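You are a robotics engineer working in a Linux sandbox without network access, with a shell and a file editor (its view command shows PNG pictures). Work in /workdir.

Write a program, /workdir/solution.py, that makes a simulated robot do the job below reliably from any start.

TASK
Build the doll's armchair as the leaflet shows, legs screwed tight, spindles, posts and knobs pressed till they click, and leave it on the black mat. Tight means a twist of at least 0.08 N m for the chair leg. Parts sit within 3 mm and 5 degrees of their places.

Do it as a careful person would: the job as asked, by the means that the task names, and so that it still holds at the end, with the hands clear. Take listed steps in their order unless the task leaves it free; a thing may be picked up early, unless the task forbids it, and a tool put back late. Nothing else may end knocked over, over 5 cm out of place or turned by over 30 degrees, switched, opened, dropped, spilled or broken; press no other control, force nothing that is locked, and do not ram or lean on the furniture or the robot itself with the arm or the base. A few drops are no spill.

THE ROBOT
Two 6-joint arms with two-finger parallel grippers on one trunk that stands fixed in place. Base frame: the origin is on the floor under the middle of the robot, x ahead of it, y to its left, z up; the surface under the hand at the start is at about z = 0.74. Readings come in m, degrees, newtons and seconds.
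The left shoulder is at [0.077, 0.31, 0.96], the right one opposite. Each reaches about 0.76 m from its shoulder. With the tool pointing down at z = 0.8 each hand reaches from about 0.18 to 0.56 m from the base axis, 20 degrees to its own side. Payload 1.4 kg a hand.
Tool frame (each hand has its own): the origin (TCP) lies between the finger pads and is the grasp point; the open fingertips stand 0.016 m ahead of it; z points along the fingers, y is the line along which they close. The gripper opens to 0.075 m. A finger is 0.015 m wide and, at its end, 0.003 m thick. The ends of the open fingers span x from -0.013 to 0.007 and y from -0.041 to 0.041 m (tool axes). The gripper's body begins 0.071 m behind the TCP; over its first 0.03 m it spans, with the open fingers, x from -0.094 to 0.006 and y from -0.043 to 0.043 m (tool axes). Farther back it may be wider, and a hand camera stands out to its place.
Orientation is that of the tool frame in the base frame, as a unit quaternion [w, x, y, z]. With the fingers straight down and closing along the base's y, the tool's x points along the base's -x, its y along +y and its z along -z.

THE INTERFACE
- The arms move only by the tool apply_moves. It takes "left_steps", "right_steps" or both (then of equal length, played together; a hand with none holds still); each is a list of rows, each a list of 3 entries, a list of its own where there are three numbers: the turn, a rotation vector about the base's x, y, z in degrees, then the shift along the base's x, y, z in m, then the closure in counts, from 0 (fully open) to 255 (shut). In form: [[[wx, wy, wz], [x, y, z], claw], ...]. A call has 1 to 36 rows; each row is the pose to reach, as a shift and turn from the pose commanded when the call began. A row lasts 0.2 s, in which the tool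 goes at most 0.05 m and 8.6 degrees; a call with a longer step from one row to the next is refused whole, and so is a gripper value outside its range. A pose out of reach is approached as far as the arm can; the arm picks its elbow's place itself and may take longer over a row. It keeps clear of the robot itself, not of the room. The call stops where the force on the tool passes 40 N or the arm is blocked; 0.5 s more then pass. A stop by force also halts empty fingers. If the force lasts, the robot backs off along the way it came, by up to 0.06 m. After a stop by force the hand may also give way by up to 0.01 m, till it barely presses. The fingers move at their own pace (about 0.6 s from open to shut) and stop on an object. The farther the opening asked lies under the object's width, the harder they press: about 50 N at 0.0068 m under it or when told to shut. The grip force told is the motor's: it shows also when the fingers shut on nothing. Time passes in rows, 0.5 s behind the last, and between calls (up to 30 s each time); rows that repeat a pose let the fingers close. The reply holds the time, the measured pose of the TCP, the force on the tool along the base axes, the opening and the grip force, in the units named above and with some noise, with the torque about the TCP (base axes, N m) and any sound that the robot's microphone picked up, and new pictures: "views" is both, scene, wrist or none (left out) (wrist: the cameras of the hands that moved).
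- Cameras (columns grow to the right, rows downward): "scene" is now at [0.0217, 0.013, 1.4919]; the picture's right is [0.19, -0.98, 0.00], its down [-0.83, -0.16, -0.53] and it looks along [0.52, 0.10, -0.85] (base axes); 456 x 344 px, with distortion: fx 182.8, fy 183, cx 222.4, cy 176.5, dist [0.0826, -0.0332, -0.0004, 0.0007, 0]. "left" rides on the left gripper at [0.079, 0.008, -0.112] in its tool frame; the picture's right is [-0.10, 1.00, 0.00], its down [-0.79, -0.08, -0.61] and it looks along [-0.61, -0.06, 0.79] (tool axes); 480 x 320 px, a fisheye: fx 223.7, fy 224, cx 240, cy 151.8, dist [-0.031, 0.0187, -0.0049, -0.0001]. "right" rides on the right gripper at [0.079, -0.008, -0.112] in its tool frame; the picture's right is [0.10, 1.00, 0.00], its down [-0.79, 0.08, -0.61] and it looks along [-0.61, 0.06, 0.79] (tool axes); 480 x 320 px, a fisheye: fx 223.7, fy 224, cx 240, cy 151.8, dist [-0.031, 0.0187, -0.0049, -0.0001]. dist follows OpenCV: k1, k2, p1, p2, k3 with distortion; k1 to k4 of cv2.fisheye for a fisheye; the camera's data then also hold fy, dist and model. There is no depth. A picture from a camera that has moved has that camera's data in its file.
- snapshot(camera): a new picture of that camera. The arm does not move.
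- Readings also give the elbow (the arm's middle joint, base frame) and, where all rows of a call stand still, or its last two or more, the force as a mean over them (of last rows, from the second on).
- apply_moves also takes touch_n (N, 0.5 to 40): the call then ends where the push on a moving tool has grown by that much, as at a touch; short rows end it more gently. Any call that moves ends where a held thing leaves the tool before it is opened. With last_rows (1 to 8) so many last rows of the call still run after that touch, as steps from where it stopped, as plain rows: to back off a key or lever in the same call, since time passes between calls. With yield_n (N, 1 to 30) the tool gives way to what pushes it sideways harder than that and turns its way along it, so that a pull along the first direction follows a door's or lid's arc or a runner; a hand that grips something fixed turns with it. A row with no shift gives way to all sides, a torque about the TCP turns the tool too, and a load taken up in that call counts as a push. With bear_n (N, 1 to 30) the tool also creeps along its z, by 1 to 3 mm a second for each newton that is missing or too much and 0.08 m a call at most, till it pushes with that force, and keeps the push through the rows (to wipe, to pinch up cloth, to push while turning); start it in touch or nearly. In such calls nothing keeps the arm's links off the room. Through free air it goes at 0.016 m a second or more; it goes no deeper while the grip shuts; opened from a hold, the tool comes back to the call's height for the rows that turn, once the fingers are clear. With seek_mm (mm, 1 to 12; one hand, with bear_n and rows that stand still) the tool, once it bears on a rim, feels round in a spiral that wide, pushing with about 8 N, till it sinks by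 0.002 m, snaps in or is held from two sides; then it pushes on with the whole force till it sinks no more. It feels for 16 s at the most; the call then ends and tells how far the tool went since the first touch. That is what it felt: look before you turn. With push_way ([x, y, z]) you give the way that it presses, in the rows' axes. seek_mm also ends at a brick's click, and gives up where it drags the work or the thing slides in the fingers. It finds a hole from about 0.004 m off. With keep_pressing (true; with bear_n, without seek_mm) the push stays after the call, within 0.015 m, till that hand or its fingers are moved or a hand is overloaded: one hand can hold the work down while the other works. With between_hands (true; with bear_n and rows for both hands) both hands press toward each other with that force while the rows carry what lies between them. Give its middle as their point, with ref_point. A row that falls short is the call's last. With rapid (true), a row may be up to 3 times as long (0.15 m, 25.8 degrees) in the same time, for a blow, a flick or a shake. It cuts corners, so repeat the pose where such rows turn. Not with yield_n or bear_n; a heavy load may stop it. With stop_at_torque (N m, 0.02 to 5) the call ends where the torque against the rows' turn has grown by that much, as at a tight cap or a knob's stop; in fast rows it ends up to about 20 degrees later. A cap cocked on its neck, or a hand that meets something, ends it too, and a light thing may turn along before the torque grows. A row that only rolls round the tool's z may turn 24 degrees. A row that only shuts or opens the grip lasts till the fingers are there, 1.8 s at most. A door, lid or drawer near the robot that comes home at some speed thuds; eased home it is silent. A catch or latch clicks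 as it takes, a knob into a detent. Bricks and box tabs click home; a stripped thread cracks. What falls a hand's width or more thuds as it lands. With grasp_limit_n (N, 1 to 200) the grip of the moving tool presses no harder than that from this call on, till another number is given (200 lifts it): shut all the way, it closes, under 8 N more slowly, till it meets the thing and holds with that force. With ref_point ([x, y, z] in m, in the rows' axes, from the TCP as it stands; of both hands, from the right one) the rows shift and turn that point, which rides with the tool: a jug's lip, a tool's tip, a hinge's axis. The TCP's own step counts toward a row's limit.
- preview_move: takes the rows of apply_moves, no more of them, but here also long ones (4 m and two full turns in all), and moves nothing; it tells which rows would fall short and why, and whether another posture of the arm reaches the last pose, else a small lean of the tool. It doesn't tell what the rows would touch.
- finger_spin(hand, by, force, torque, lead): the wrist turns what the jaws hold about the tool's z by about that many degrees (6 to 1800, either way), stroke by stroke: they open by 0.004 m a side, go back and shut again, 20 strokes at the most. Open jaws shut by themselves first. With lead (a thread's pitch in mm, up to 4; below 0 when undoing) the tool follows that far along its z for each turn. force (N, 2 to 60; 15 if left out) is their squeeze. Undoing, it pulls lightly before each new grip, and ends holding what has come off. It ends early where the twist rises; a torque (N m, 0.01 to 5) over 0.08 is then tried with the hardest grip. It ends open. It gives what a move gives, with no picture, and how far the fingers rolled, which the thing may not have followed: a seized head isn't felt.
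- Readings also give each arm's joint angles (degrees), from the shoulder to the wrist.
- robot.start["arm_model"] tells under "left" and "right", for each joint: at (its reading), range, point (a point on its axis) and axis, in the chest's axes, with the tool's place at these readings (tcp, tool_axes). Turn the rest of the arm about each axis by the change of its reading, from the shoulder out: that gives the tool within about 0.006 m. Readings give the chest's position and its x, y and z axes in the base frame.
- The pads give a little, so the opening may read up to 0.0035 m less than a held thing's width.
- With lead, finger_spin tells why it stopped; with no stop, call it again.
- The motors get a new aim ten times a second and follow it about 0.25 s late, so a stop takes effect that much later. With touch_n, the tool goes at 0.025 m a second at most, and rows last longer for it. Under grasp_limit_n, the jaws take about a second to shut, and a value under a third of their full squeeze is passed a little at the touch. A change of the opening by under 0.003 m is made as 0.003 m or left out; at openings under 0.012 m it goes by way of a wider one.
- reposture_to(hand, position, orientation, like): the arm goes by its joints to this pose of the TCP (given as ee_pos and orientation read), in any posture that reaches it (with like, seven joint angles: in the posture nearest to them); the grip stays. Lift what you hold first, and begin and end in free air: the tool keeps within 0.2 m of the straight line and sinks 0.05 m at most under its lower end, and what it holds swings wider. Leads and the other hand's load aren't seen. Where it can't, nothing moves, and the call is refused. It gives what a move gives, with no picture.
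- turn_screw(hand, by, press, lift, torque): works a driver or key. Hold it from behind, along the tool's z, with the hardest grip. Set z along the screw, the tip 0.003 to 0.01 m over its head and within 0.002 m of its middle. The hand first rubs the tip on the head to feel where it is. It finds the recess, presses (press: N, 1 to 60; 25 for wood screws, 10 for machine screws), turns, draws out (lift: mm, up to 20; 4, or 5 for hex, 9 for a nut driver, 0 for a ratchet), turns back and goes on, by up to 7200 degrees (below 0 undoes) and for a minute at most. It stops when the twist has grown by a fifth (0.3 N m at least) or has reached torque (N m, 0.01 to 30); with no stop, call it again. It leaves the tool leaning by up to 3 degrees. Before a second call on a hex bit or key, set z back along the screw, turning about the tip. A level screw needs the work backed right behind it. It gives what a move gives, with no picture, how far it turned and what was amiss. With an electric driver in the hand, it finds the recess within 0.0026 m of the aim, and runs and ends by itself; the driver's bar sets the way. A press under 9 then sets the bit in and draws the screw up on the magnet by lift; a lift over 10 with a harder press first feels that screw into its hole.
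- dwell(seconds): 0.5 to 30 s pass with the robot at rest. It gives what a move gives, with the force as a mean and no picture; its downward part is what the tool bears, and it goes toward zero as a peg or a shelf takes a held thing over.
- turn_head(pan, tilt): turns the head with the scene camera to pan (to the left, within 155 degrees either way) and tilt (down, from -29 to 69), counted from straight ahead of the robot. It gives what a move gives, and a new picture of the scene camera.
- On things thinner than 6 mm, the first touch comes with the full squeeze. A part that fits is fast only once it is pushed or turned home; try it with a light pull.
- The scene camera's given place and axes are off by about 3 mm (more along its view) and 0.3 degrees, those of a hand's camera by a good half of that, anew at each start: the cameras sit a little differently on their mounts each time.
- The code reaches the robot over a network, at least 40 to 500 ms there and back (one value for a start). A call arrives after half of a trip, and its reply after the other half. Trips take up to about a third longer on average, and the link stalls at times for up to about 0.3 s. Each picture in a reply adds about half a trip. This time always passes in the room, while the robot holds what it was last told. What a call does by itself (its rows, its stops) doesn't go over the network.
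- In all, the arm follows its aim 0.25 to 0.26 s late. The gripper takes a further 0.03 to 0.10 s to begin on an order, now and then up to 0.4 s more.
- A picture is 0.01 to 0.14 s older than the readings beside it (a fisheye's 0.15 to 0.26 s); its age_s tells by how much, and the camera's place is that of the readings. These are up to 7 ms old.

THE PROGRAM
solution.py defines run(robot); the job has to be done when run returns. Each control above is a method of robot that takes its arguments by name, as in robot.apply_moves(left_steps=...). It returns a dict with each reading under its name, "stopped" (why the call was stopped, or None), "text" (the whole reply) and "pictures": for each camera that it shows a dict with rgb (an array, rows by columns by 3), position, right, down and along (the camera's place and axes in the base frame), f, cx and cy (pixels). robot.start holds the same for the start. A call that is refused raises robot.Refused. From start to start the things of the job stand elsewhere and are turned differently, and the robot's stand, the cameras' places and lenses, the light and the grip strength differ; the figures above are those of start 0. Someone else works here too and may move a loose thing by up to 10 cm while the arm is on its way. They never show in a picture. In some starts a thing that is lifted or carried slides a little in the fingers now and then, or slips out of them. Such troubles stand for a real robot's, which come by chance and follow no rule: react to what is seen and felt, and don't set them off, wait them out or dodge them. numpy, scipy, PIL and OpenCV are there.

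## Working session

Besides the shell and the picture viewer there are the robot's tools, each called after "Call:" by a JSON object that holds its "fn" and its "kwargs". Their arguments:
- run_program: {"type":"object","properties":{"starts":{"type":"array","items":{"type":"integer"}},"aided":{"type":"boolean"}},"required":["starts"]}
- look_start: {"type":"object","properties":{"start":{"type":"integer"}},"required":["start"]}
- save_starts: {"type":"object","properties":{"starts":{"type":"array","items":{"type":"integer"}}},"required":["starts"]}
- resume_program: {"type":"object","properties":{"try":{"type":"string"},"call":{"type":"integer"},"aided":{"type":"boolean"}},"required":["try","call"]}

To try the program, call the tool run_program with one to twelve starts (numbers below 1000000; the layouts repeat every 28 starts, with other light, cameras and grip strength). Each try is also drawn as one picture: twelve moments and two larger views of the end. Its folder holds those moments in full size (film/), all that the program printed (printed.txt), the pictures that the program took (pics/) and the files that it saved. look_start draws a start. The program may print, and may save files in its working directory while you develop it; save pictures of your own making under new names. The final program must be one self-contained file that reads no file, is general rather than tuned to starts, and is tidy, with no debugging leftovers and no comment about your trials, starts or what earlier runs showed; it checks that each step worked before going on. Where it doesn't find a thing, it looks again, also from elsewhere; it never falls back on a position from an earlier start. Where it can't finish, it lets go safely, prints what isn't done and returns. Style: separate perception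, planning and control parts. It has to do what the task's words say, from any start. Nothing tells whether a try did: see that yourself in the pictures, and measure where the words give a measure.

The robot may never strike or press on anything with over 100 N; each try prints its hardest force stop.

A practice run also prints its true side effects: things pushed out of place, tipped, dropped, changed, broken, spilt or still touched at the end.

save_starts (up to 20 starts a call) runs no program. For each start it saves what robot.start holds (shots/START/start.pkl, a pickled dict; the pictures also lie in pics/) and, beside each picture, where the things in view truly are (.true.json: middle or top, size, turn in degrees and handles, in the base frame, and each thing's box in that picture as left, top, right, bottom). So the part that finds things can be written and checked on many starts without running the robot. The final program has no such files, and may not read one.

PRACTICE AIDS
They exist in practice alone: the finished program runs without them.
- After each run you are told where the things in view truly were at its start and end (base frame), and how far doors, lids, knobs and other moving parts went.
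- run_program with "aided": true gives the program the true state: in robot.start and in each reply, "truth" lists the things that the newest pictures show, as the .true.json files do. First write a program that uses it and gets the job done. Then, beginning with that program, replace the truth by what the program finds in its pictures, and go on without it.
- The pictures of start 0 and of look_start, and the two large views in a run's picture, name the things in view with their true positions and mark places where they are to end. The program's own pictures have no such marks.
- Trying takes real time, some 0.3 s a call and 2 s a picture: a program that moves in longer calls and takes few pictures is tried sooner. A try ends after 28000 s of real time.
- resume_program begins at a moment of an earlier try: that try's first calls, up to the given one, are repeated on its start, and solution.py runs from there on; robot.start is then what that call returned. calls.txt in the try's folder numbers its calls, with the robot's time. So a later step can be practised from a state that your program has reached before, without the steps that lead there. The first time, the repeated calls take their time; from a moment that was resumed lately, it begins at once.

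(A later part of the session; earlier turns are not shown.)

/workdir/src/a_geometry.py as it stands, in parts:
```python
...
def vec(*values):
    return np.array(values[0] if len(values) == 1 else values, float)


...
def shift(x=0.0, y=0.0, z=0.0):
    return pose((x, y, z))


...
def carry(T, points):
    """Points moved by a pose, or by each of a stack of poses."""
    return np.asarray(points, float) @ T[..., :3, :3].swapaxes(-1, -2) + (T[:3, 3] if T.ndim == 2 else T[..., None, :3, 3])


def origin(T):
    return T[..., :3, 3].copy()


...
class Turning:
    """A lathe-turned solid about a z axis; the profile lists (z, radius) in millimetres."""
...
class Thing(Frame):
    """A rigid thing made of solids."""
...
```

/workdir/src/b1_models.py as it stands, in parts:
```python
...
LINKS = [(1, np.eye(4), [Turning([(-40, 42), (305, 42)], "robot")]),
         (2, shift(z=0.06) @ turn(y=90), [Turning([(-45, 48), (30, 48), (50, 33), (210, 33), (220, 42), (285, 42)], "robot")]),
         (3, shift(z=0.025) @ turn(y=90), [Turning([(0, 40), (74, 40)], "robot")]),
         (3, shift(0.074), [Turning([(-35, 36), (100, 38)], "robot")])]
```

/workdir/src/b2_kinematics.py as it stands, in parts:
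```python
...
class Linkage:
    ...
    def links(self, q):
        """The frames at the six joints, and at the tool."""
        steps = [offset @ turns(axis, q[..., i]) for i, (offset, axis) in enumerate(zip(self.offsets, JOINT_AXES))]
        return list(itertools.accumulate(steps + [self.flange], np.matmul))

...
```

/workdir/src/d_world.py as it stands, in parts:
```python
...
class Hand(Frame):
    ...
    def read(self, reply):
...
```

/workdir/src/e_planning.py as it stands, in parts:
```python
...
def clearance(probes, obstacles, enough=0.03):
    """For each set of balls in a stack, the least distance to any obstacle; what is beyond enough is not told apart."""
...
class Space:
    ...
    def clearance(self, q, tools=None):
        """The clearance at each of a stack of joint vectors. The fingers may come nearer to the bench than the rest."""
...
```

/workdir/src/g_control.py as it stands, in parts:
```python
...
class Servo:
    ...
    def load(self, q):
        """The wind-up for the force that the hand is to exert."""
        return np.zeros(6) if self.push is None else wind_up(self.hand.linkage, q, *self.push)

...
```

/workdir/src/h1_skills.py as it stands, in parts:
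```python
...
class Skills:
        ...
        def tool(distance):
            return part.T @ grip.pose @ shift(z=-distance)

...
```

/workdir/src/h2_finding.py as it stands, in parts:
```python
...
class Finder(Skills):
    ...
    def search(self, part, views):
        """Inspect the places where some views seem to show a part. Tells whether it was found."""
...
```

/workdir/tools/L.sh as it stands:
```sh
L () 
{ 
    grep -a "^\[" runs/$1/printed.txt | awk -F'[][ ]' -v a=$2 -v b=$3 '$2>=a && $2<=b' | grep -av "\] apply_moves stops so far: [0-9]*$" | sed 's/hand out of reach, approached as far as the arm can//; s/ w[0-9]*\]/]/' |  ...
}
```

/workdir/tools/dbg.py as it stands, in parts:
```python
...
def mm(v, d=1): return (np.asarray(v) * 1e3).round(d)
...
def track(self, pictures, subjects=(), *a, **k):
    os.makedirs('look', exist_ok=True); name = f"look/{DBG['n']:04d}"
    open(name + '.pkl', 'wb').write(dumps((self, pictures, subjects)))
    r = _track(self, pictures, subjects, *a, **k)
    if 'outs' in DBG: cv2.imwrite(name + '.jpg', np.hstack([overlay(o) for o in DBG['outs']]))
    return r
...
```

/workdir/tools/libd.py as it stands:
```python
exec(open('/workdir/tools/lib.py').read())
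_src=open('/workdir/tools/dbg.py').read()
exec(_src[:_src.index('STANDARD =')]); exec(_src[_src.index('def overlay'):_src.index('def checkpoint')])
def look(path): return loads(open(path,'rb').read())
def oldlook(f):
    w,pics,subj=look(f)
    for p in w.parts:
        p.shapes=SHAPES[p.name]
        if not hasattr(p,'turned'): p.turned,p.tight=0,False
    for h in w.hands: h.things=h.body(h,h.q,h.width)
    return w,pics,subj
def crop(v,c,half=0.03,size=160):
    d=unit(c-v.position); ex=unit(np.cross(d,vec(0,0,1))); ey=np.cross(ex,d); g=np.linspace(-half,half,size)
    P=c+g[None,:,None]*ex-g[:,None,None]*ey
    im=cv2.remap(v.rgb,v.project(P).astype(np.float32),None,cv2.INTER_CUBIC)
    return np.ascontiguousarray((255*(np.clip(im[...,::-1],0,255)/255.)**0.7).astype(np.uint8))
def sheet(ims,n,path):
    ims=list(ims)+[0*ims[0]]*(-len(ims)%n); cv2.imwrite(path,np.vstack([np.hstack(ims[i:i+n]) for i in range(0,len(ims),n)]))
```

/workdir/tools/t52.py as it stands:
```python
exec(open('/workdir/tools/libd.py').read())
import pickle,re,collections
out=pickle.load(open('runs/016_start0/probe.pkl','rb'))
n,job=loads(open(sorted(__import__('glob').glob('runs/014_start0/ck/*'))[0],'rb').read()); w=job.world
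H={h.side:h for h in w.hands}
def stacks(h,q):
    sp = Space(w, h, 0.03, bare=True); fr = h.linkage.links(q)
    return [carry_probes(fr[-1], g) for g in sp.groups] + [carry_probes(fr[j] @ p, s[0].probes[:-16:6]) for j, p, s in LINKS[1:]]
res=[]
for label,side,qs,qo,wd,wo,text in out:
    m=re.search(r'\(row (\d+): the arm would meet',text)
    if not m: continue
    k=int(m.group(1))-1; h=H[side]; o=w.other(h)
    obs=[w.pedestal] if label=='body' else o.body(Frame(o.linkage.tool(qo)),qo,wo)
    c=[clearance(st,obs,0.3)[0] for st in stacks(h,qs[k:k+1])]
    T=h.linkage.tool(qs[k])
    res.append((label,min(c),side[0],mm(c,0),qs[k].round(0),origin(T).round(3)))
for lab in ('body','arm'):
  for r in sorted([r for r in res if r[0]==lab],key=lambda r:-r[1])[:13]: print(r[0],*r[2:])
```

```bash
cd /workdir; export OMP_NUM_THREADS=1; cat > tools/t53.py <<'E'
exec(open('/workdir/tools/t52.py').read().split('res=[]')[0])
def own(h,q):
    fr=h.linkage.links(q); return [Thing('link',LINKS[0][2],fr[1]@LINKS[0][1])],[Thing('base',[Turning([(893,45),(960,45)],'robot')],shift(*h.linkage.foot[:2]))]
def cl(h,q):
    st=stacks(h,q[None]); a,b=own(h,q)
    return [mm(vec([clearance(s,ob,0.3)[0] for s in st[:3]]),0) for ob in (a,b,[w.pedestal])]
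print('events')
for run,n,side in (('014_start25',58,'left'),('014_start19',610,'left'),('013_start8',136,'right'),('013_start8',168,'right')):
    e=[l for l in pickle.load(open(f'runs/{run}/log.pkl','rb')) if l[0]==n][0]; q=e[4][side][1]; h=H[side]
    print(run,q.round(0),origin(h.linkage.tool(q)).round(3),*cl(h,q),mm(vec([clearance(s,[w.pedestal],0.3)[0] for s in stacks(h,q[None])[3:]]),0))
bad=[];good=[]
for label,side,qs,qo,wd,wo,text in out:
    if label!='body': continue
    m=re.search(r'\(row (\d+): the arm would meet',text); h=H[side]
    if m: q=qs[int(m.group(1))-1]; bad.append((q.round(0),*cl(h,q),origin(h.linkage.tool(q)).round(3)))
    else: q=qs[-1]; good.append((q.round(0),*cl(h,q)))
for b in bad[::3]: print(*b)
print('good min', np.min([np.concatenate(g[1:]) for g in good],axis=0), np.percentile([np.concatenate(g[1:]) for g in good],10,axis=0))
print('bad max', np.max([min(g[1].min(),g[2].min()) for g in bad]), np.sort([min(g[1].min(),g[2].min()) for g in bad]))
E
python3 tools/t53.py
```

```text
events
014_start25 [-71.  46.  84.  45.   0.  19.] [ 0.208 -0.086  0.791] [287. 203. 183.] [300. 300. 254.] [ 6.  2. 20.] [101.  68.  31.]
014_start19 [-11. -51. 138.  50.  -3.   4.] [0.242 0.258 0.992] [92. 91.  3.] [120. 119.  36.] [ 87. 139. 103.] [247. 260. 219.]
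013_start8 [ -4. -17. 143.  52.  -4. -14.] [ 0.2   -0.333  0.877] [ 53.  52. -18.] [79. 77.  9.] [30. 41. 76.] [185. 150. 114.]
013_start8 [ -4. -17. 144.  53.  -3. -15.] [ 0.195 -0.33   0.875] [ 48.  47. -19.] [75. 73. 10.] [24. 41. 77.] [182. 147. 112.]
[ 16. -27. 139.  51.  -1.   3.] [85. 84. -2.] [109. 107.  23.] [54. 81. 88.] [0.231 0.35  0.918]
[-62.   3. 136.  33.  11. -55.] [144. 136. 123.] [158. 151. 136.] [-6. -1. 10.] [0.175 0.078 0.833]
[ 26.   0. 153.  26.   4.  57.] [87. 71. 74.] [88. 79. 87.] [ 4.  2. 11.] [0.187 0.417 0.795]
[-43. -15. 146.  36.   2. -11.] [94. 88. -4.] [119. 112.  13.] [11. 23. 35.] [0.2   0.169 0.858]
[-27. -29. 152.  31.  -7.  12.] [ 80.  70. -26.] [109.  99.  -2.] [25. 32. 22.] [0.229 0.201 0.872]
[-10. -18. 143.  42.   2. -13.] [85. 83. -6.] [111. 105.  15.] [59. 57. 55.] [0.24  0.262 0.876]
[-33. -24. 144.  38.  -0.   1.] [96. 91. -2.] [124. 118.  17.] [34. 51. 50.] [0.228 0.189 0.889]
[-56.  -6. 137.  48.  11. -77.] [106. 102. 131.] [126. 123. 147.] [-3. 29. 45.] [0.173 0.118 0.864]
[ 37. -31. 156.  24.  -5.   8.] [ 88.  75. -33.] [117. 100.   2.] [24. 24.  5.] [0.23  0.418 0.867]
[ 33. -30. 146.  37.   5.  -7.] [90. 85. -9.] [120. 111.  12.] [34. 58. 47.] [ 0.228 -0.183  0.9  ]
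[-20. -40. 155.  35.  17. -22.] [ 55.  43. -32.] [86. 73. -9.] [42. 43. 18.] [ 0.242 -0.33   0.888]
[-51.  -1. 155.  21.  25. -75.] [104.  85. 102.] [104.  93. 112.] [-1. -4. 22.] [ 0.203 -0.425  0.787]
[ 30.  -0. 146.  39.   7.  51.] [75. 67. 73.] [87. 84. 85.] [ 1. -0. 35.] [ 0.171 -0.173  0.824]
[ 47.   1. 138.  37.   5.  65.] [125. 119. 129.] [140. 135. 145.] [-0.  3. 44.] [ 0.174 -0.098  0.839]
[ 41. -40. 149.  31.  -1.   0.] [ 96.  88. -11.] [128. 119.  12.] [43. 75. 44.] [ 0.228 -0.156  0.926]
good min [ -5. -13. -22.  22.  18.  -4.  -6.  -6.  -6.] [35.5 25.5 14.5 58.5 52.  30.5 -6.  -5.  -6. ]
bad max 206.0 [-33. -32. -27. -26. -25. -21. -11.  -9.  -7.  -7.  -6.  -4.  -4.  -2.  -2.  -2.   3.   8.  12.  15.  17.  28.  31.  32.  60.  67.  70.  71.  80.  85.  87.  94.  98. 102. 107. 110. 119. 123. 129. 134. 178. 183. 185.
 206.]
```

```bash
cd /workdir; . tools/L.sh; grep -a "##" runs/014_start9/printed.txt | grep -av inspect | cut -c1-150 | sed -n 2,8p; L 014_start9 124 134 200 | grep -av look | tail -5; echo; L 014_start10 384 400 200 | grep -av " look"; echo; grep -a "##" runs/014_start8/printed.txt | grep -av "inspect" | cut -c1-170 | tail -16
```

```text
[46 134s w412] ##  took right  knob held [0.237 0.052 0.749] x-117 z[ 0.46  0.89 -0.  ] lean 0 w 17.8
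[54 180s w521] ##  put down knob loose [ 0.254 -0.107  0.749] x60 z[0.5  0.87 0.  ]
[63 199s w542] ##  took left  leg held [0.539 0.208 0.796] x45 z[0.01 0.   1.  ] lean 30 w 21.6
[73 218s w571] ##  engaged 11.0 leg pins [[0.6, -0.3, 3.4]] tilt [-0.  -0.4 -0.2] F [ 0.5 -1.2  1.4] click False
[143 388s w789] ## TROUBLE a straight move is out of the right hand's reach glide < glide < withdraw < screw < mount < persist
[145 390s w791] ## TROUBLE a straight move is out of the right hand's reach glide < glide < withdraw < recover < persist
[147 393s w793] ## TROUBLE a straight move is out of the right hand's reach glide < glide < withdraw < recover < persist
[126 367s]   settle True [ 0.9  0.8 -0.5]
[127 371s] right [ 0.4889 -0.0488  0.8188] q [30. 55. 60. 51. -4. 15.] lag [ 0.1 -0.3 -0.8  0.9 -0.7  0.7] F [-1.5 -0.7  3.3] M [-0.1   0.05  0.04] w 21.4 miss [ 1.  -0.2 -1.5] [-0.1 -0.2  0. ]
[129 373s] right [ 0.4895 -0.0479  0.8195] q [30. 55. 60. 52. -7. 27.] lag [ 0.5  0.8 -1.   1.2 -0.6  1. ] F [ 1.  -0.4  5.2] M [-0.05  0.1   0.03] w 21.4 miss [ 1.8  0.2 -0.7] [ 0.  -0.6  0.3]
[131 375s] right [ 0.4892 -0.0474  0.8191] q [30. 56. 58. 55. -9. 39.] lag [ 0.5  0.4 -0.1  0.4 -0.6  1. ] F [-7.  -5.5  4.9] M [ 0.21 -0.18  0.05] w 21.4 miss [ 1.2  0.1 -1. ] [-0.2 -0.1  0.3]
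[133 377s] right [ 0.489  -0.0472  0.8193] q [ 30.  57.  56.  58. -12.  51.] lag [ 0.5  0.5 -0.2  0.3 -0.5  0.6] F [-5.4 -3.6  4.6] M [0.06 0.13 0.06] w 21.4 miss [ 0.9 -0.2 -0.7] [-0.3 -0.2 -0.1]

[385 877s] right [0.4632 0.0726 0.8799] q [25. 68. 50. 42. 68. 46.] lag [ 0.4  1.9  1.4 -2.6  0.8 -0.2] F [ 0.2 -1.2  1.2] M [-0.29 -0.18  0.22] w 21.5 miss [ 1.3 -0.6 11.9] [-0.4  0.7 -0.5]
[387 879s] ## TROUBLE a straight move is out of the right hand's reach glide < glide < withdraw < lay_down < turn_upright < persist
[389 881s] ## TROUBLE a straight move is out of the right hand's reach glide < glide < withdraw < recover < persist
[392 890s] right [0.4916 0.0374 0.8801] q [20. 78. 28. 62. 69. 36.] lag [-0.4  1.7 -2.2  1.4  1.  -0.5] F [-5.5 -0.2  0.6] M [-0.06 -0.05  0.  ] w 41.5 miss [ 0.6 -1.4 -0.1] [-0.4 -0.1 -0.3]
[392 890s] ## stand_up left tipped 24 to r[ 15.69  20.45 -73.83] t[400.3 -26.  876.3]
[397 910s] left [0.3982 0.0582 0.9121] q [-34.  33.  75.  71. -21.  81.] lag [-0.5  1.5 -0.6  0.2  0.3  0.8] F [-4.   2.6  0.8] M [-0.08  0.04  0.05] w 35.5 miss [ 0.1  0.4 -0.5] [-0.1 -0.5  0.2]
[399 913s] left [0.3916 0.0498 0.8858] q [-36.  34.  81.  65. -21.  80.] lag [-0.4  1.4 -0.2 -0.1  0.  -0.6] F [-0.7  2.6  0.1] M [-0.01 -0.03 -0.06] w 35.5 miss [ 0.2 -0.4  0.5] [-0.1 -0.4 -0.2]
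[399 913s]   settle True [ 0.2 -0.4  0.5]
[400 914s] ##  took left  seat held [0.386 0.053 0.819] x151 z[-0.88  0.48  0.08] lean 20 w 17.7

[800 1851s w2615] ##  put down crest loose [ 0.288 -0.281  0.753] x-150 z[0. 0. 1.]
[811 1878s w2663] ##  took right  crest held [ 0.29  -0.28   0.753] x30 z[-0.  0.  1.] lean 1 w 19.2
[819 1899s w2704] ##  put down crest loose [ 0.287 -0.28   0.753] x-30 z[0. 0. 1.]
[829 1922s w2737] ##  took right  crest held [ 0.289 -0.281  0.753] x-30 z[-0. -0.  1.] lean 40 w 19.2
[840 1954s w2785] ##  engaged 38.0 crest pins [[-0.1, 64.1, 26.4], [-0.5, -63.9, 27.7]] tilt [-0.6 -0.4 -0.2] F [2.3 3.8 1.1] click False
[845 1962s w2810] ##  engaged 10.0 crest pins [[-0.0, 64.6, 2.5], [-0.6, -63.4, 2.7]] tilt [-0.1  0.1 -0.3] F [0.7 0.2 0.9] click False
[847 1966s w2820] ##   push None crest pins [[-0.5, 64.4, 0.3], [-0.5, -63.6, 0.1]] tilt [ 0.1 -0.1  0. ] F [2.4 2.9 3. ] click False 
[851 1971s w2828] CHECKPOINT ## mounted crest
[859 2018s w2967] ##  took left  knob held [0.572 0.252 0.749] x169 z[ 0.98 -0.2  -0.  ] lean 15 w 18.9
[867 2055s w3072] ##  put down knob loose [0.362 0.244 0.749] x0 z[1. 0. 0.]
[879 2079s w3113] ##  took left  knob held [0.361 0.245 0.75 ] x-161 z[ 0.99  0.15 -0.  ] lean 0 w 18.9
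[887 2110s w3176] ## TROUBLE a straight move is out of the left hand's reach glide < glide < insert < mount < persist
[889 2113s w3184] ## TROUBLE a straight move is out of the left hand's reach glide < glide < insert < mount < persist
[891 2115s w3191] ## SKIPPED a straight move is out of the left hand's reach
[898 2134s w3215] ## undone ['2 x knob']
[898 2134s w3215] ## END cpu 256
```

```bash
cd /workdir; . tools/L.sh; L 014_start23 828 856 230 | grep -av "settle\|\] left \[\|\] right \[" | cut -c1-175; python3 - <<'E'
import cv2,numpy as np,glob
fs=sorted(glob.glob('runs/014_start23/look/08[3-5]*.jpg')); print(fs)
ims=[cv2.resize(cv2.imread(f)[:,:960],(600,400)) for f in fs[-6:]]
cv2.imwrite('/tmp/a.png',np.vstack([np.hstack(ims[:3]),np.hstack(ims[3:6])]))
E
```

```text
[829 1759s]   rel crest pins [[0.0, 63.9, 28.7], [0.1, -64.1, 29.3]] tilt [-0.2 -0.1  0.1] F [3.2 4.3 1.5] click False
[829 1759s] ##  engaged 38.0 crest pins [[0.0, 63.9, 28.7], [0.1, -64.1, 29.3]] tilt [-0.2 -0.1  0.1] F [3.2 4.3 1.5] click False
[830 1761s]   rel crest pins [[0.3, 63.6, 11.5], [0.2, -64.4, 12.6]] tilt [-0.5  0.  -0. ] F [7.8 6.1 3.2] click False
[831 1761s] look 0.73/497 | r  r[-0.06  0.09  0.01] t[ 0.4  0.5 -0.2] | crest 0.66 r[-0.    0.01  0.  ] t[-0.  0.  0.] | seat 0.71 r[-0.1  -0.01 -0.11] t[ 0.1 -0.6 -0.1]
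[832 1765s]   rel crest pins [[-0.1, 63.9, 0.2], [-0.6, -64.1, 0.5]] tilt [-0.1  0.1 -0.2] F [3.9 3.8 1.1] click False
[832 1765s] ##  engaged 10.0 crest pins [[-0.1, 63.9, 0.2], [-0.6, -64.1, 0.5]] tilt [-0.1  0.1 -0.2] F [3.9 3.8 1.1] click False
[833 1766s]   rel crest pins [[-0.1, 64.1, -0.1], [-0.5, -63.9, -0.4]] tilt [ 0.2  0.  -0.2] F [1.9 2.6 1.5] click False
[834 1768s] ##   push None crest pins [[-0.1, 64.0, -0.1], [-0.5, -64.0, -0.4]] tilt [ 0.2  0.  -0.2] F [2.5 2.5 1.4] click False 
[837 1772s] look 0.70/533 | r  r[0.18 0.07 0.  ] t[ 0.4 -0.2  0.1] | crest 0.53 r[-0.01 -0.76  0.01] t[ 0.1 -0.3  0. ] | seat 0.62 r[ 0.01  0.04 -0.1 ] t[-1.   0.7 -0.1]
[837 1772s] CHECKPOINT ## mounted crest
[840 1805s] look 0.93/469 | l  r[-0.13  0.12  0.08] t[-0.2  0.3  0.2] | knob 0.54 r[ 0.04  0.   -0.  ] t[-0.   1.4 -0.2]
[842 1806s] look 0.93/499 | l  r[ 0.07  0.04 -0.16] t[-0.1 -0.5 -0.2] | knob 0.45 r[-0.09 -0.   -0.  ] t[ 0.  -0.2  0.1]
[842 1806s] look 0.93/499 | l  r[ 0.07  0.04 -0.16] t[-0.1 -0.5 -0.2] | knob 0.45 r[-0.47 -0.01 -0.  ] t[ 0.1 -0.2 -0. ]
[842 1806s] look 0.95/479 | l  r[ 0.07  0.05 -0.16] t[-0.1 -0.5 -0.2]
[842 1806s] ## TROUBLE the knob is not where it should be look < take < take_as_planned < pick_up < bring < mount < persist
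[848 1816s] look 0.93/506 | l  r[ 0.15  0.09 -0.09] t[ 0.9 -0.6  1.3]
[848 1816s] identify 0.73 knob loose [0.584 0.37  0.749] x-166 z[-0.97 -0.25  0.  ]
[848 1816s] ##  inspect [0.584 0.37  0.749] True knob loose [0.584 0.37  0.749] x-166 z[-0.97 -0.25  0.  ]
[851 1843s] look 0.94/460 | l  r[-0.01  0.25  0.06] t[ 0.2  0.2 -0.3] | knob 0.53 r[ 0.01 -0.   -0.  ] t[-0.   0.1 -1. ]
[853 1846s] look 0.93/496 | l  r[-0.1  -0.1  -0.01] t[-1.1 -0.   0.1] | knob 0.44 r[ 0.05 -0.   -0.  ] t[ 0.  -0.1  0.2]
[853 1846s] look 0.93/496 | l  r[-0.1  -0.1  -0.01] t[-1.1 -0.   0.1] | knob 0.44 r[ 0.61 -0.01 -0.  ] t[0.2 0.  0.1]
[853 1846s] look 0.95/476 | l  r[-0.1  -0.1  -0.01] t[-1.1 -0.   0.1]
[853 1846s] ## TROUBLE the knob is not where it should be look < take < take_as_planned < pick_up < bring < mount < persist
['runs/014_start23/look/0831.jpg', 'runs/014_start23/look/0837.jpg', 'runs/014_start23/look/0840.jpg', 'runs/014_start23/look/0842.jpg', 'runs/014_start23/look/0848.jpg', 'runs/014_start23/look/0848_knob.jpg', 'runs/014_start23/look/0851.jpg', 'runs/014_start23/look/0853.jpg', 'runs/014_start23/look/0859.jpg', 'runs/014_start23/look/0859_knob.jpg']
```

View /tmp/a.png

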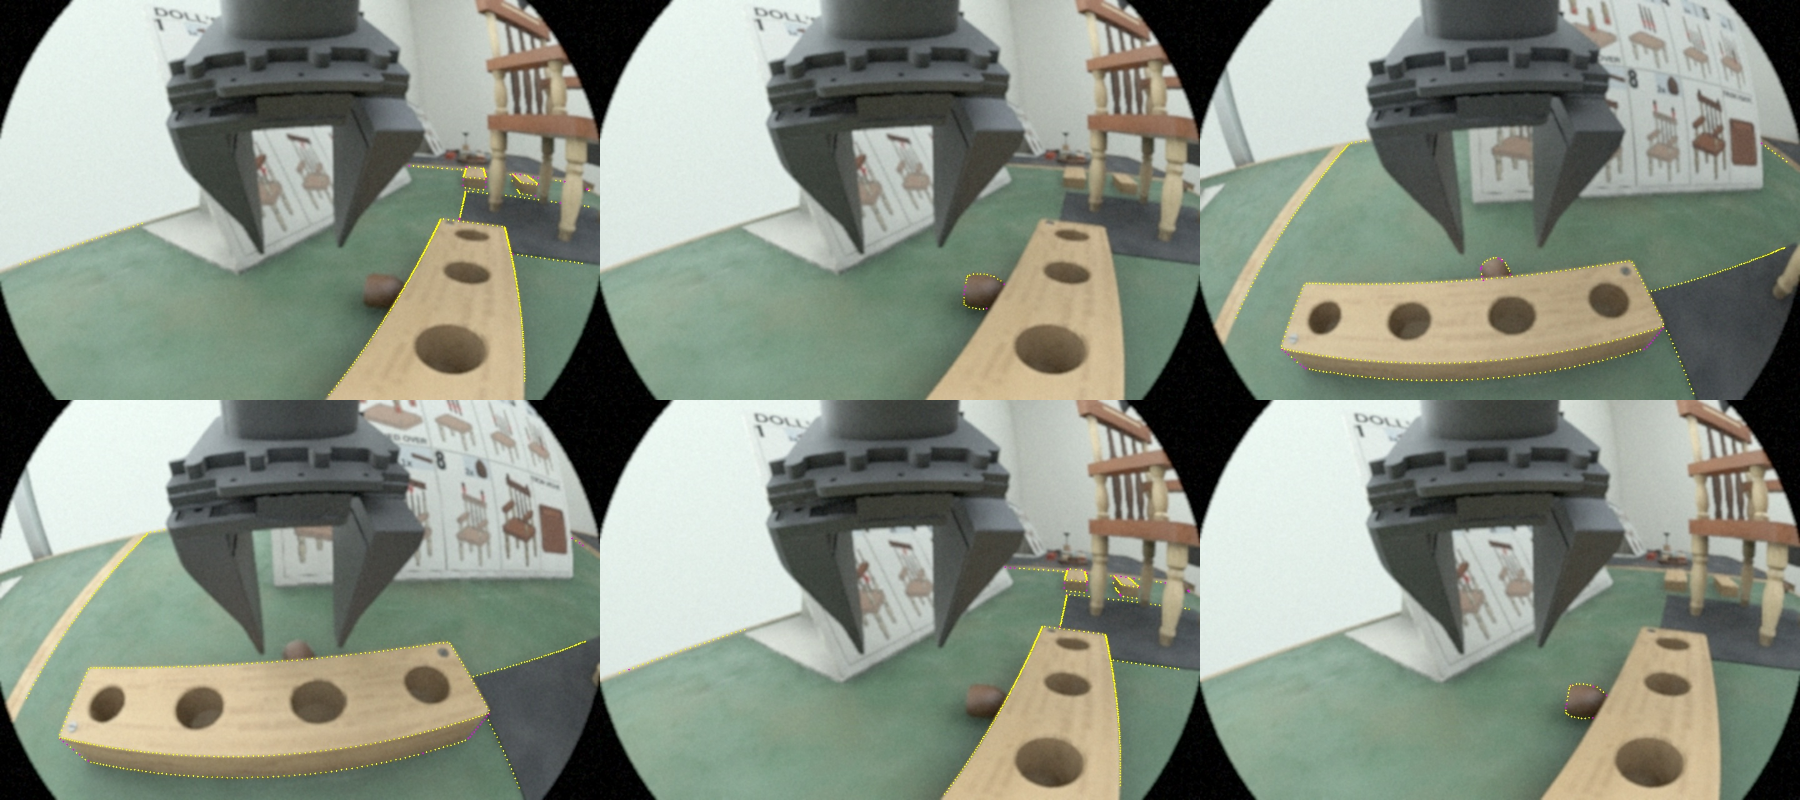

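```bash
cd /workdir; grep -n -A12 "def share_found" src/c_vision.py; grep -n -A10 "def support" src/c_vision.py; . tools/L.sh; L 014_start3 826 858 260 | grep -av "settle" | sed 's/ M \[[^]]*\]//' | cut -c1-235 | tail -32
```

```text
184:def share_found(outlines, things):
185-    """The share of these things' outlines that some pictures bear out."""
186-    shares, counts = vec([outline.support(thing) for outline in outlines for thing in things]).T
187-    return shares @ counts / (counts.sum() + 2)
188-
189-
190-def best_offsets(J, mean, merit, exact, reach, trials):
191-    """The unknowns x, with prior N(mean, I), for which the offsets J x meet the most edges."""
192-    rows = np.arange(len(J))
193-    starts = [np.zeros(len(mean))]
194-    width = 1.5
195-    if trials:
196-        width = max(1.5, reach / 7)
175:    def support(self, thing=None):
176-        """The share of a thing's outline that the picture bears out, and the number of points judged."""
177-        on = np.ones(len(self.points), bool) if thing is None else self.owners == self.things.index(thing)
178-        if not on.any():
179-            return 0.0, 0
180-        merit, exact = self.edges(2)
181-        return float(np.minimum(2 * merit * (np.abs(exact) < 1.0), 1).max(1)[on].mean()), int(on.sum())
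182-
183-
184-def share_found(outlines, things):
185-    """The share of these things' outlines that some pictures bear out."""
[831 2009s] look 0.98/398 | r  r[0.03 0.04 0.  ] t[0.1 0.1 0.3]
[831 2009s] identify 0.74 knob loose [0.255 0.105 0.749] x-65 z[ 0.42 -0.91  0.  ]
[833 2012s] look 0.98/401 | r  r[ 0.07 -0.06  0.  ] t[-0.5 -0.1 -0.2]
[833 2012s] identify 0.76 knob loose [0.254 0.105 0.749] x-68 z[ 0.38 -0.93  0.  ]
[833 2012s] ##  inspect [0.255 0.106 0.749] True knob loose [0.254 0.105 0.749] x-68 z[ 0.38 -0.93  0.  ]
[837 2030s] look 0.93/260 | l  r[ 0.07  0.05 -0.05] t[0.  0.4 1. ] | knob 0.65 r[ 0.03 -0.   -0.  ] t[ 0.  0. -1.]
[838 2032s] left [0.2519 0.1091 0.7868] q [-51.  23. 124.  30.   3.  19.] lag [-0.3  0.8  0.5 -0.7 -0.2  0.8] F [0.4 0.  2.2] w 35.7 miss [-0.8  0.1  0.2] [-0.  -0.1  0.1]
[839 2032s] look 0.89/251 | l  r[-0.01 -0.01  0.09] t[0.1 0.2 0.2] | knob 0.48 r[-0.16 -0.    0.  ] t[ 0.1 -0.3  0.2]
[839 2032s] look 0.90/249 | l  r[-0.01 -0.01  0.09] t[0.1 0.2 0.2] | knob 0.53 r[-2.74  0.03  0.  ] t[ 0.7 -0.9  0.8]
[840 2035s] left [0.2517 0.1088 0.7571] q [-50.  28. 125.  24.   3.  16.] lag [ 0.2  0.7  0.6 -0.9 -0.7  0. ] F [-0.9 -0.3  1.6] w 35.7 miss [-0.9  0.8 -0. ] [0.2 0.  0.3]
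[841 2036s] ##  took left  knob held [0.254 0.105 0.749] x113 z[ 0.42 -0.91 -0.  ] lean 0 w 17.9
[842 2039s] left [0.2513 0.1102 0.792 ] q [-50.  22. 124.  31.   3.  16.] lag [ 0.2 -0.6 -0.5  0.1 -0.5  0.3] F [-1.3  0.2 -1.8] w 17.9 miss [-0.3  1.4  0.4] [0.  0.1 0.2]
[844 2044s] look 0.66/501 | l  r[-0.01  0.26  0.33] t[-0.8  0.1  0.2] | knob 0.83 r[-0.17 19.83 -0.83] t[-3.7 -0.1  1.5] | seat 0.64 r[-0.04 -0.07 -0.21] t[-0.2 -0.2 -0.1]
[845 2052s] left [ 0.5035 -0.007   1.0393] q [-45.  28. 125. -87.  30.  10.] lag [-0.5  0.9  0.4 -0.8 -0.4  0.6] F [-0.2 -1.1  3.4] w 17.9 miss [-0.7 -0.1 -2. ] [ 0.6  0.4 -0.2]
[846 2052s] look 0.74/751 | l  r[0.18 0.76 0.48] t[ 2.7 -0.1 -0.6] | knob 0.62 r[-0.76 -1.24 -0.32] t[ 0.3 -0.1  0.6] | seat 0.74 r[-0.01 -0.07  0.25] t[ 0.4 -0.1  0. ]
[849 2057s] left [ 0.5044 -0.0066  1.0333] q [-45.  29. 125. -88.  31.  10.] lag [ 0.3  1.3  0.8  0.7 -0.5  0.4] F [-0.1 -0.8  2.7] w 17.9 miss [ 0.3 -0.   4.3] [-0.5 -0.2 -0.2]
[849 2057s]   rel knob pins [[0.3, 0.0, 9.4]] tilt [-0.4 -0.3 -0.2] F [-0.1 -0.8  2.7] click False
[849 2057s] ##   landed 12.0 knob pins [[0.3, 0.0, 9.4]] tilt [-0.4 -0.3 -0.2] F [-0.1 -0.8  2.7] click False
[850 2064s] left [ 0.5035 -0.0065  1.0324] q [-45.  29. 125. -88.  31.  10.] lag [-0.4  0.9  0.6 -0.5 -0.1  0.4] F [ 0.1 -0.8  4.3] w 17.9 miss [-0.7  0.   1.4] [-0.5 -0.1 -0.1]
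[850 2064s]   rel knob pins [[-0.6, -0.2, 8.4]] tilt [-0.5 -0.2 -0.1] F [ 0.1 -0.8  4.3] click False
[850 2064s] ##   scrubbed knob pins [[-0.6, -0.2, 8.4]] tilt [-0.5 -0.2 -0.1] F [ 0.1 -0.8  4.3] click False
[850 2064s] ##  engaged 12.0 knob pins [[-0.6, -0.2, 8.4]] tilt [-0.5 -0.2 -0.1] F [ 0.1 -0.8  4.3] click False
[851 2066s] left [ 0.5032 -0.0064  1.0327] q [-45.  29. 125. -90.  31.  10.] lag [-0.1  1.8  0.8  2.3 -0.7  0.9] F [-0.7  0.7  3.5] w 17.9 miss [-1.   0.1  9.8] [-1.  -0.7 -0.1]
[851 2066s]   rel knob pins [[-0.9, -0.2, 8.8]] tilt [-0.8 -1.  -0.1] F [-0.7  0.7  3.5] click False
[852 2068s] ##   push 4.0 knob pins [[-0.9, -0.3, 7.2]] tilt [-0.7 -0.8 -0.2] F [-0.5  0.5  8.1] click False 
[853 2069s] ##   push 8.0 knob pins [[-0.5, -0.5, 4.0]] tilt [-0.6 -0.3 -0.2] F [0.7 0.1 9.1] click False 
[854 2071s] apply_moves stops so far: 1 | stopped in row 4 (left hand): the arm was blocked (hand on something outside); the commanded pose is now the measured one
[854 2071s] ##   push 12.0 knob pins [[-2.0, 0.2, 9.7]] tilt [-1.4 -1.7 -0.2] F [0.8 0.2 0.5] click False stopped in row 4 (left hand): the arm was blocked (hand on something outside); the commanded pose is now the measured one
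[855 2072s] ##   push None knob pins [[-0.2, -0.8, 8.1]] tilt [-1.1 -1.  -0.2] F [-1.6  1.5  1.2] click False 
[856 2072s] look 0.73/776 | l  r[-0.01 -0.2  -0.15] t[-0.3  0.3  0.1] | knob 0.68 r[-2.74  1.22 -2.94] t[ 0.6 -0.6  1.8] | seat 0.73 r[0.02 0.15 0.44] t[-0.1 -0.8 -0.1]
[856 2072s] ## TROUBLE the knob is not in its hole insert < mount < persist
[858 2075s] ## TROUBLE no way to bring the knob to its place plan_carry < bring < mount < persist
```

```bash
cd /workdir; export OMP_NUM_THREADS=1; cat > tools/t54.py <<'E'
exec(open('/workdir/tools/libd.py').read())
import glob,re
ims=[]
for d in sorted(glob.glob('runs/014_*')):
    lines=open(d+'/printed.txt',errors='ignore').read().split('\n')
    for i,l in enumerate(lines):
        if re.search(r'took \w+ +(askew )?knob held',l) and 'z[-0' not in l[-60:] or re.search(r'took \w+ +knob held',l):
            n=int(l[1:].split()[0])
            nxt=[m for m in lines[i:i+8] if ' look ' in m and '| knob' in m][:1]
            if not nxt: continue
            k=int(nxt[0][1:].split()[0])
            w,pics,subj=look(f'{d}/look/{k:04d}.pkl'); p=[s for s in subj if s.name=='knob'][0]
            if p.state!='held': continue
            z0=p.local[:3,2].copy(); w.track(pics,subj); z1=p.local[:3,2]
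            a=lambda z: np.degrees(np.arctan2(z[0],-z[2]))
            print(d[9:],n,l[l.index('lean'):], 'axis in tool before %.0f after %.0f side %.0f'%(a(z0),a(z1),np.degrees(np.arcsin(z1[1]))),mm(carry(p.local,(0,0,0.0095))),list(pics))
E
python3 tools/t54.py; grep -o '"name": "acorn knob"[^}]*' shots/0/pics/*scene*.true.json | head -2;  grep -h -A12 "acorn" shots/1/pics/*scene*.true.json | tr -d ' \n' | cut -c1-400
```

```text
start0 863 lean 30 w 17.7 axis in tool before -60 after -61 side -1 [-1.1  0.3 10.3] ['left', 'right']
start0 893 lean 0 w 17.9 axis in tool before -90 after -92 side -1 [-0.5 -0.5  7.5] ['left', 'right']
start10 764 lean 0 w 17.7 axis in tool before -90 after -88 side -2 [-0.8  0.2  7.7] ['left', 'right']
start12 841 lean 0 w 17.7 axis in tool before -90 after -89 side -1 [-2.1 -0.1  7.3] ['left']
start12 890 lean 1 w 18.0 axis in tool before -91 after -91 side 1 [ 1.9 -0.6 11.2] ['left', 'right']
start19 750 lean 0 w 17.7 axis in tool before -90 after -90 side 1 [-0.1  0.   8.2] ['left', 'right']
start19 798 lean 14 w 17.9 axis in tool before -76 after -76 side 1 [-0.8 -0.1  7.9] ['left', 'right']
start20 800 lean 0 w 17.7 axis in tool before -90 after -91 side 1 [-1.1 -0.1  6.4] ['left', 'right']
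start20 828 lean 15 w 17.9 axis in tool before 75 after 69 side -0 [ 1.9 -0.1  7.6] ['left']
start20 856 lean 30 w 17.7 axis in tool before -60 after -80 side -0 [-4.2  0.5 12.8] ['left', 'right']
start25 52 lean 0 w 18.0 axis in tool before 90 after 91 side -1 [-2.4 -0.1  8. ] ['left']
start3 47 lean 1 w 17.9 axis in tool before 90 after 86 side -0 [1.6 0.2 7.6] ['right']
start3 64 lean 0 w 18.5 axis in tool before -90 after -92 side 3 [ 1.1 -0.1  8. ] ['left']
start3 377 lean 0 w 17.9 axis in tool before 90 after 91 side 0 [-4.4  0.1  6.5] ['right']
start3 407 lean 0 w 17.9 axis in tool before 90 after 86 side 0 [-0.8 -0.4  9.5] ['left']
start3 819 lean 0 w 17.9 axis in tool before 90 after 97 side -0 [-1.9  0.1  7.6] ['right']
start3 841 lean 0 w 17.9 axis in tool before -90 after -110 side -0 [-3.2 -0.1  7.5] ['left']
start8 859 lean 15 w 18.9 axis in tool before -105 after -104 side -9 [-0.9 -0.8  9.8] ['left']
start8 879 lean 0 w 18.9 axis in tool before -90 after -110 side -17 [-2.  -0.5  7.3] ['left', 'right']
start9 46 lean 0 w 17.8 axis in tool before -90 after -91 side -0 [-1.2  0.2  7.2] ['right']
```

```bash
cd /workdir; . tools/L.sh; grep -a "##" runs/014_start19/printed.txt | awk -F'[][ ]' '$2>=590 && $2<=720' | grep -av "push" | cut -c1-175 | head -24; L 014_start19 603 612 200 | grep -av look | sed 's/ M \[[^]]*\]//'| head; echo; grep -a "##" runs/014_start18/printed.txt | grep -a "knob" | cut -c1-150 | head -12
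```

```text
[591 1597s w2261] ##  engaged 12.0 short post pins [[1.9, -0.6, 5.9]] tilt [-0.1 -0.4  0. ] F [0.1 0.  1.9] click False
[598 1611s w2288] CHECKPOINT ## mounted short post
[606 1625s w2306] ##  took right  short post held [ 0.437 -0.153  0.789] x30 z[-0.01 -0.01  1.  ] lean 21 w 16.5
[621 1667s w2376] ##  engaged 12.0 short post pins [[0.9, 0.9, 5.3]] tilt [ 0.  -0.3  0. ] F [-0.1 -0.7  0.8] click False
[628 1682s w2399] CHECKPOINT ## mounted short post
[639 1718s w2441] ## TROUBLE the arm is not where it should be check_grip < take < take_as_planned < pick_up < bring < mount < persist
[645 1730s w2455] ##  inspect [0.306 0.323 0.747] False arm
[658 1753s w2484] ##  inspect [0.344 0.462 0.747] True arm loose [0.337 0.464 0.747] x138 z[0. 0. 1.]
[671 1798s w2538] ## TROUBLE the arm is not where it should be check_grip < take < take_as_planned < pick_up < bring < mount < persist
[678 1814s w2560] ##  inspect [0.336 0.464 0.747] True arm loose [0.318 0.454 0.747] x112 z[0. 0. 1.]
[689 1850s w2602] ## SKIPPED the arm is not where it should be
[703 1885s w2645] ##  took right  crest held [ 0.598 -0.305  0.753] x56 z[-0.  0.  1.] lean 30 w 19.2
[710 1908s w2686] ##  put down crest loose [ 0.255 -0.279  0.753] x180 z[0. 0. 1.]
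[712 1912s w2695] ##  inspect [ 0.255 -0.279  0.753] True crest loose [ 0.256 -0.279  0.753] x-0 z[0. 0. 1.]
[604 1622s] right [ 0.4368 -0.154   0.8173] q [ 22.  31. 104.  25.   2.  -8.] lag [ 0.5  1.  -0.6 -0.6  0.   0.2] F [-2.1 -1.5  0.6] w 35.5 miss [1.3 1.7 2.1] [ 0.4 -0.3  0.1]
[605 1624s]   settle True [-0.3  1.4 -1.5]
[606 1625s] ##  took right  short post held [ 0.437 -0.153  0.789] x30 z[-0.01 -0.01  1.  ] lean 21 w 16.5
[607 1628s] right [ 0.4331 -0.1545  0.8444] q [ 22.  28. 101.  32.   2.  -8.] lag [ 0.2 -1.  -0.5  0.6 -0.3 -0.1] F [-1.5  0.  -1.2] w 16.5 miss [-0.4  0.1 -2.8] [-0.2  0.5 -0. ]
[610 1647s] apply_moves left : row 16 (row 16: the arm would meet the robot's body; short by 0.007 m and 2.0 degrees)

[34 91s w121] ##  inspect [0.203 0.082 0.753] True knob loose [0.2   0.082 0.749] x-33 z[ 0.84 -0.55  0.  ]
[37 102s w136] ##  inspect [0.207 0.409 0.753] True knob loose [0.202 0.406 0.749] x-179 z[-1.   -0.02  0.  ]
[738 1944s w2699] ## TROUBLE no way to bring the knob to its place plan_carry < bring < mount < persist
[740 1953s w2714] ## TROUBLE no way to bring the knob to its place plan_carry < bring < mount < persist
[742 1960s w2730] ## SKIPPED no way to bring the knob to its place
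[748 1982s w2749] ## undone ['2 x knob']
```

```bash
cd /workdir; sed -n 1,22p src/a_geometry.py; grep -n -A9 "^def pose_of\|^def pose(\|^def inverse\|^class Inlay\|^def spread" src/a_geometry.py | grep -v "^[0-9]*-$" | cut -c1-160; grep -n "strain(\|rough_joints\|clearance_at" src/*.py | cut -c1-110; cat tools/sub.py
```

```text
import contextlib
import copy
import itertools
import math
from functools import cached_property
from typing import NamedTuple

import cv2
import numpy as np
from scipy.ndimage import gaussian_filter1d, maximum_filter1d
from scipy.sparse.csgraph import dijkstra
from scipy.spatial import ConvexHull
from scipy.spatial.transform import Rotation


# ======================================================================================
# Geometry: poses are 4 x 4 matrices, lengths are metres, angles are degrees.
# ======================================================================================

def vec(*values):
    return np.array(values[0] if len(values) == 1 else values, float)

36:def pose(position=(0, 0, 0), rotation=None):
37-    out = np.eye(4)
38-    out[:3, 3] = position
39-    if rotation is not None:
40-        out[:3, :3] = rotation
41-    return out
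44-def shift(x=0.0, y=0.0, z=0.0):
45-    return pose((x, y, z))
--
64:def inverse(T):
65-    return np.linalg.inv(T)
68-def carry(T, points):
69-    """Points moved by a pose, or by each of a stack of poses."""
70-    return np.asarray(points, float) @ T[..., :3, :3].swapaxes(-1, -2) + (T[:3, 3] if T.ndim == 2 else T[..., None, :3, 3])
73-def origin(T):
--
104:def pose_of(twist):
105-    return pose(twist[3:], rotation_of(np.degrees(twist[:3])))
108:def spread(tilt=0.0, yaw=0.0, xy=0.0, z=0.0):
109-    """Square root of a pose covariance, in the pose's own axes."""
110-    return np.diag(np.r_[np.radians([tilt, tilt, yaw]), xy, xy, z])
113-def seen_from(T, doubt):
114-    """The root of a pose covariance, carried from a frame's axes over to those of a pose T in that frame."""
115-    back = T[:3, :3].T
116-    return np.block([[back, np.zeros((3, 3))], [back @ np.cross(np.eye(3), origin(T)).T, back]]) @ doubt
--
324:class Inlay(Mark):
325-    """A level strip on a face that looks along -x."""
327-    def __init__(self, x, z, width, height):
328-        super().__init__((x, 0, z), (-1, 0, 0), math.hypot(width, height) / 2, "gold")
329-        self.half = vec(1, width, height) / 2000
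331-    def covers(self, offsets):
332-        return (np.abs(offsets) < self.half).all(1)
src/d_world.py:87:        return self.body(Frame(T), self.rough_joints(T), width)
src/d_world.py:99:    def rough_joints(self, T):
src/d_world.py:104:        q = self.rough_joints(T)
src/e_planning.py:64:    def clearance_at(self, tools):
src/e_planning.py:66:        q = self.hand.rough_joints(tools)
src/e_planning.py:73:        room = self.clearance_at(ways.reshape(-1, 4, 4)).reshape(ways.shape[:2])
src/f_grasping.py:75:def strain(q):
src/f_grasping.py:96:    cost[on] = strain(hand.rough_joints(stations(tools[on], lift)[::2])).max(0) + tightne
src/f_grasping.py:109:            room = space.clearance_at(tools.reshape(-1, 4, 4)).reshape(tools.shape[:2]).
src/f_grasping.py:147:        cost += tightness(space.clearance_at(stations(tools, LIFT)[::2].reshape(-1, 4, 4
src/f_grasping.py:240:    costs += strain(hand.rough_joints(tools)) + 0.3 * np.linalg.norm(origin(tools) - han
src/f_grasping.py:247:        for T in tools[some][space.clearance_at(tools[some]) > 0.02] if len(some) else [
src/f_grasping.py:261:        q = hand.rough_joints(np.array([tools, tools @ shift(z=-0.02)]))
src/f_grasping.py:264:        free[free] = space.clearance_at(tools[free]) > 0.012
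src/f_grasping.py:324:    q = hand.rough_joints(np.concatenate([paths[:, :1] @ grip.pose @ shift(z=-BACK_OFF),
src/f_grasping.py:326:    return strain(q).max(1) + (6 / leeway(q).min(1).clip(1)) ** 2 + np.where(steps < 50,
src/f_grasping.py:333:    if space.clearance_at(np.concatenate([tools, tools[exits] @ shift(z=-BACK_OFF)])).mi
src/f_grasping.py:384:            cost = costs + grip.cost + tipped / 30 + strain(hand.rough_joints(tools)).ma
src/f_grasping.py:386:            room = space.clearance_at(tools[some].reshape(-1, 4, 4)).reshape(-1, 3).min(
src/h3_fitting.py:177:            if leeway(hand.rough_joints(tools)).min() < 1:
def sub(p,*pairs):
    s=open(p).read()
    for a,b in zip(pairs[::2],pairs[1::2]):
        assert s.count(a)==1,(p,a,s.count(a))
        s=s.replace(a,b)
    open(p,'w').write(s)
def between(p,a,b,new):
    s=open(p).read(); i=s.index(a); j=s.index(b,i) if b else len(s)
    open(p,'w').write(s[:i]+new+s[j:])
```

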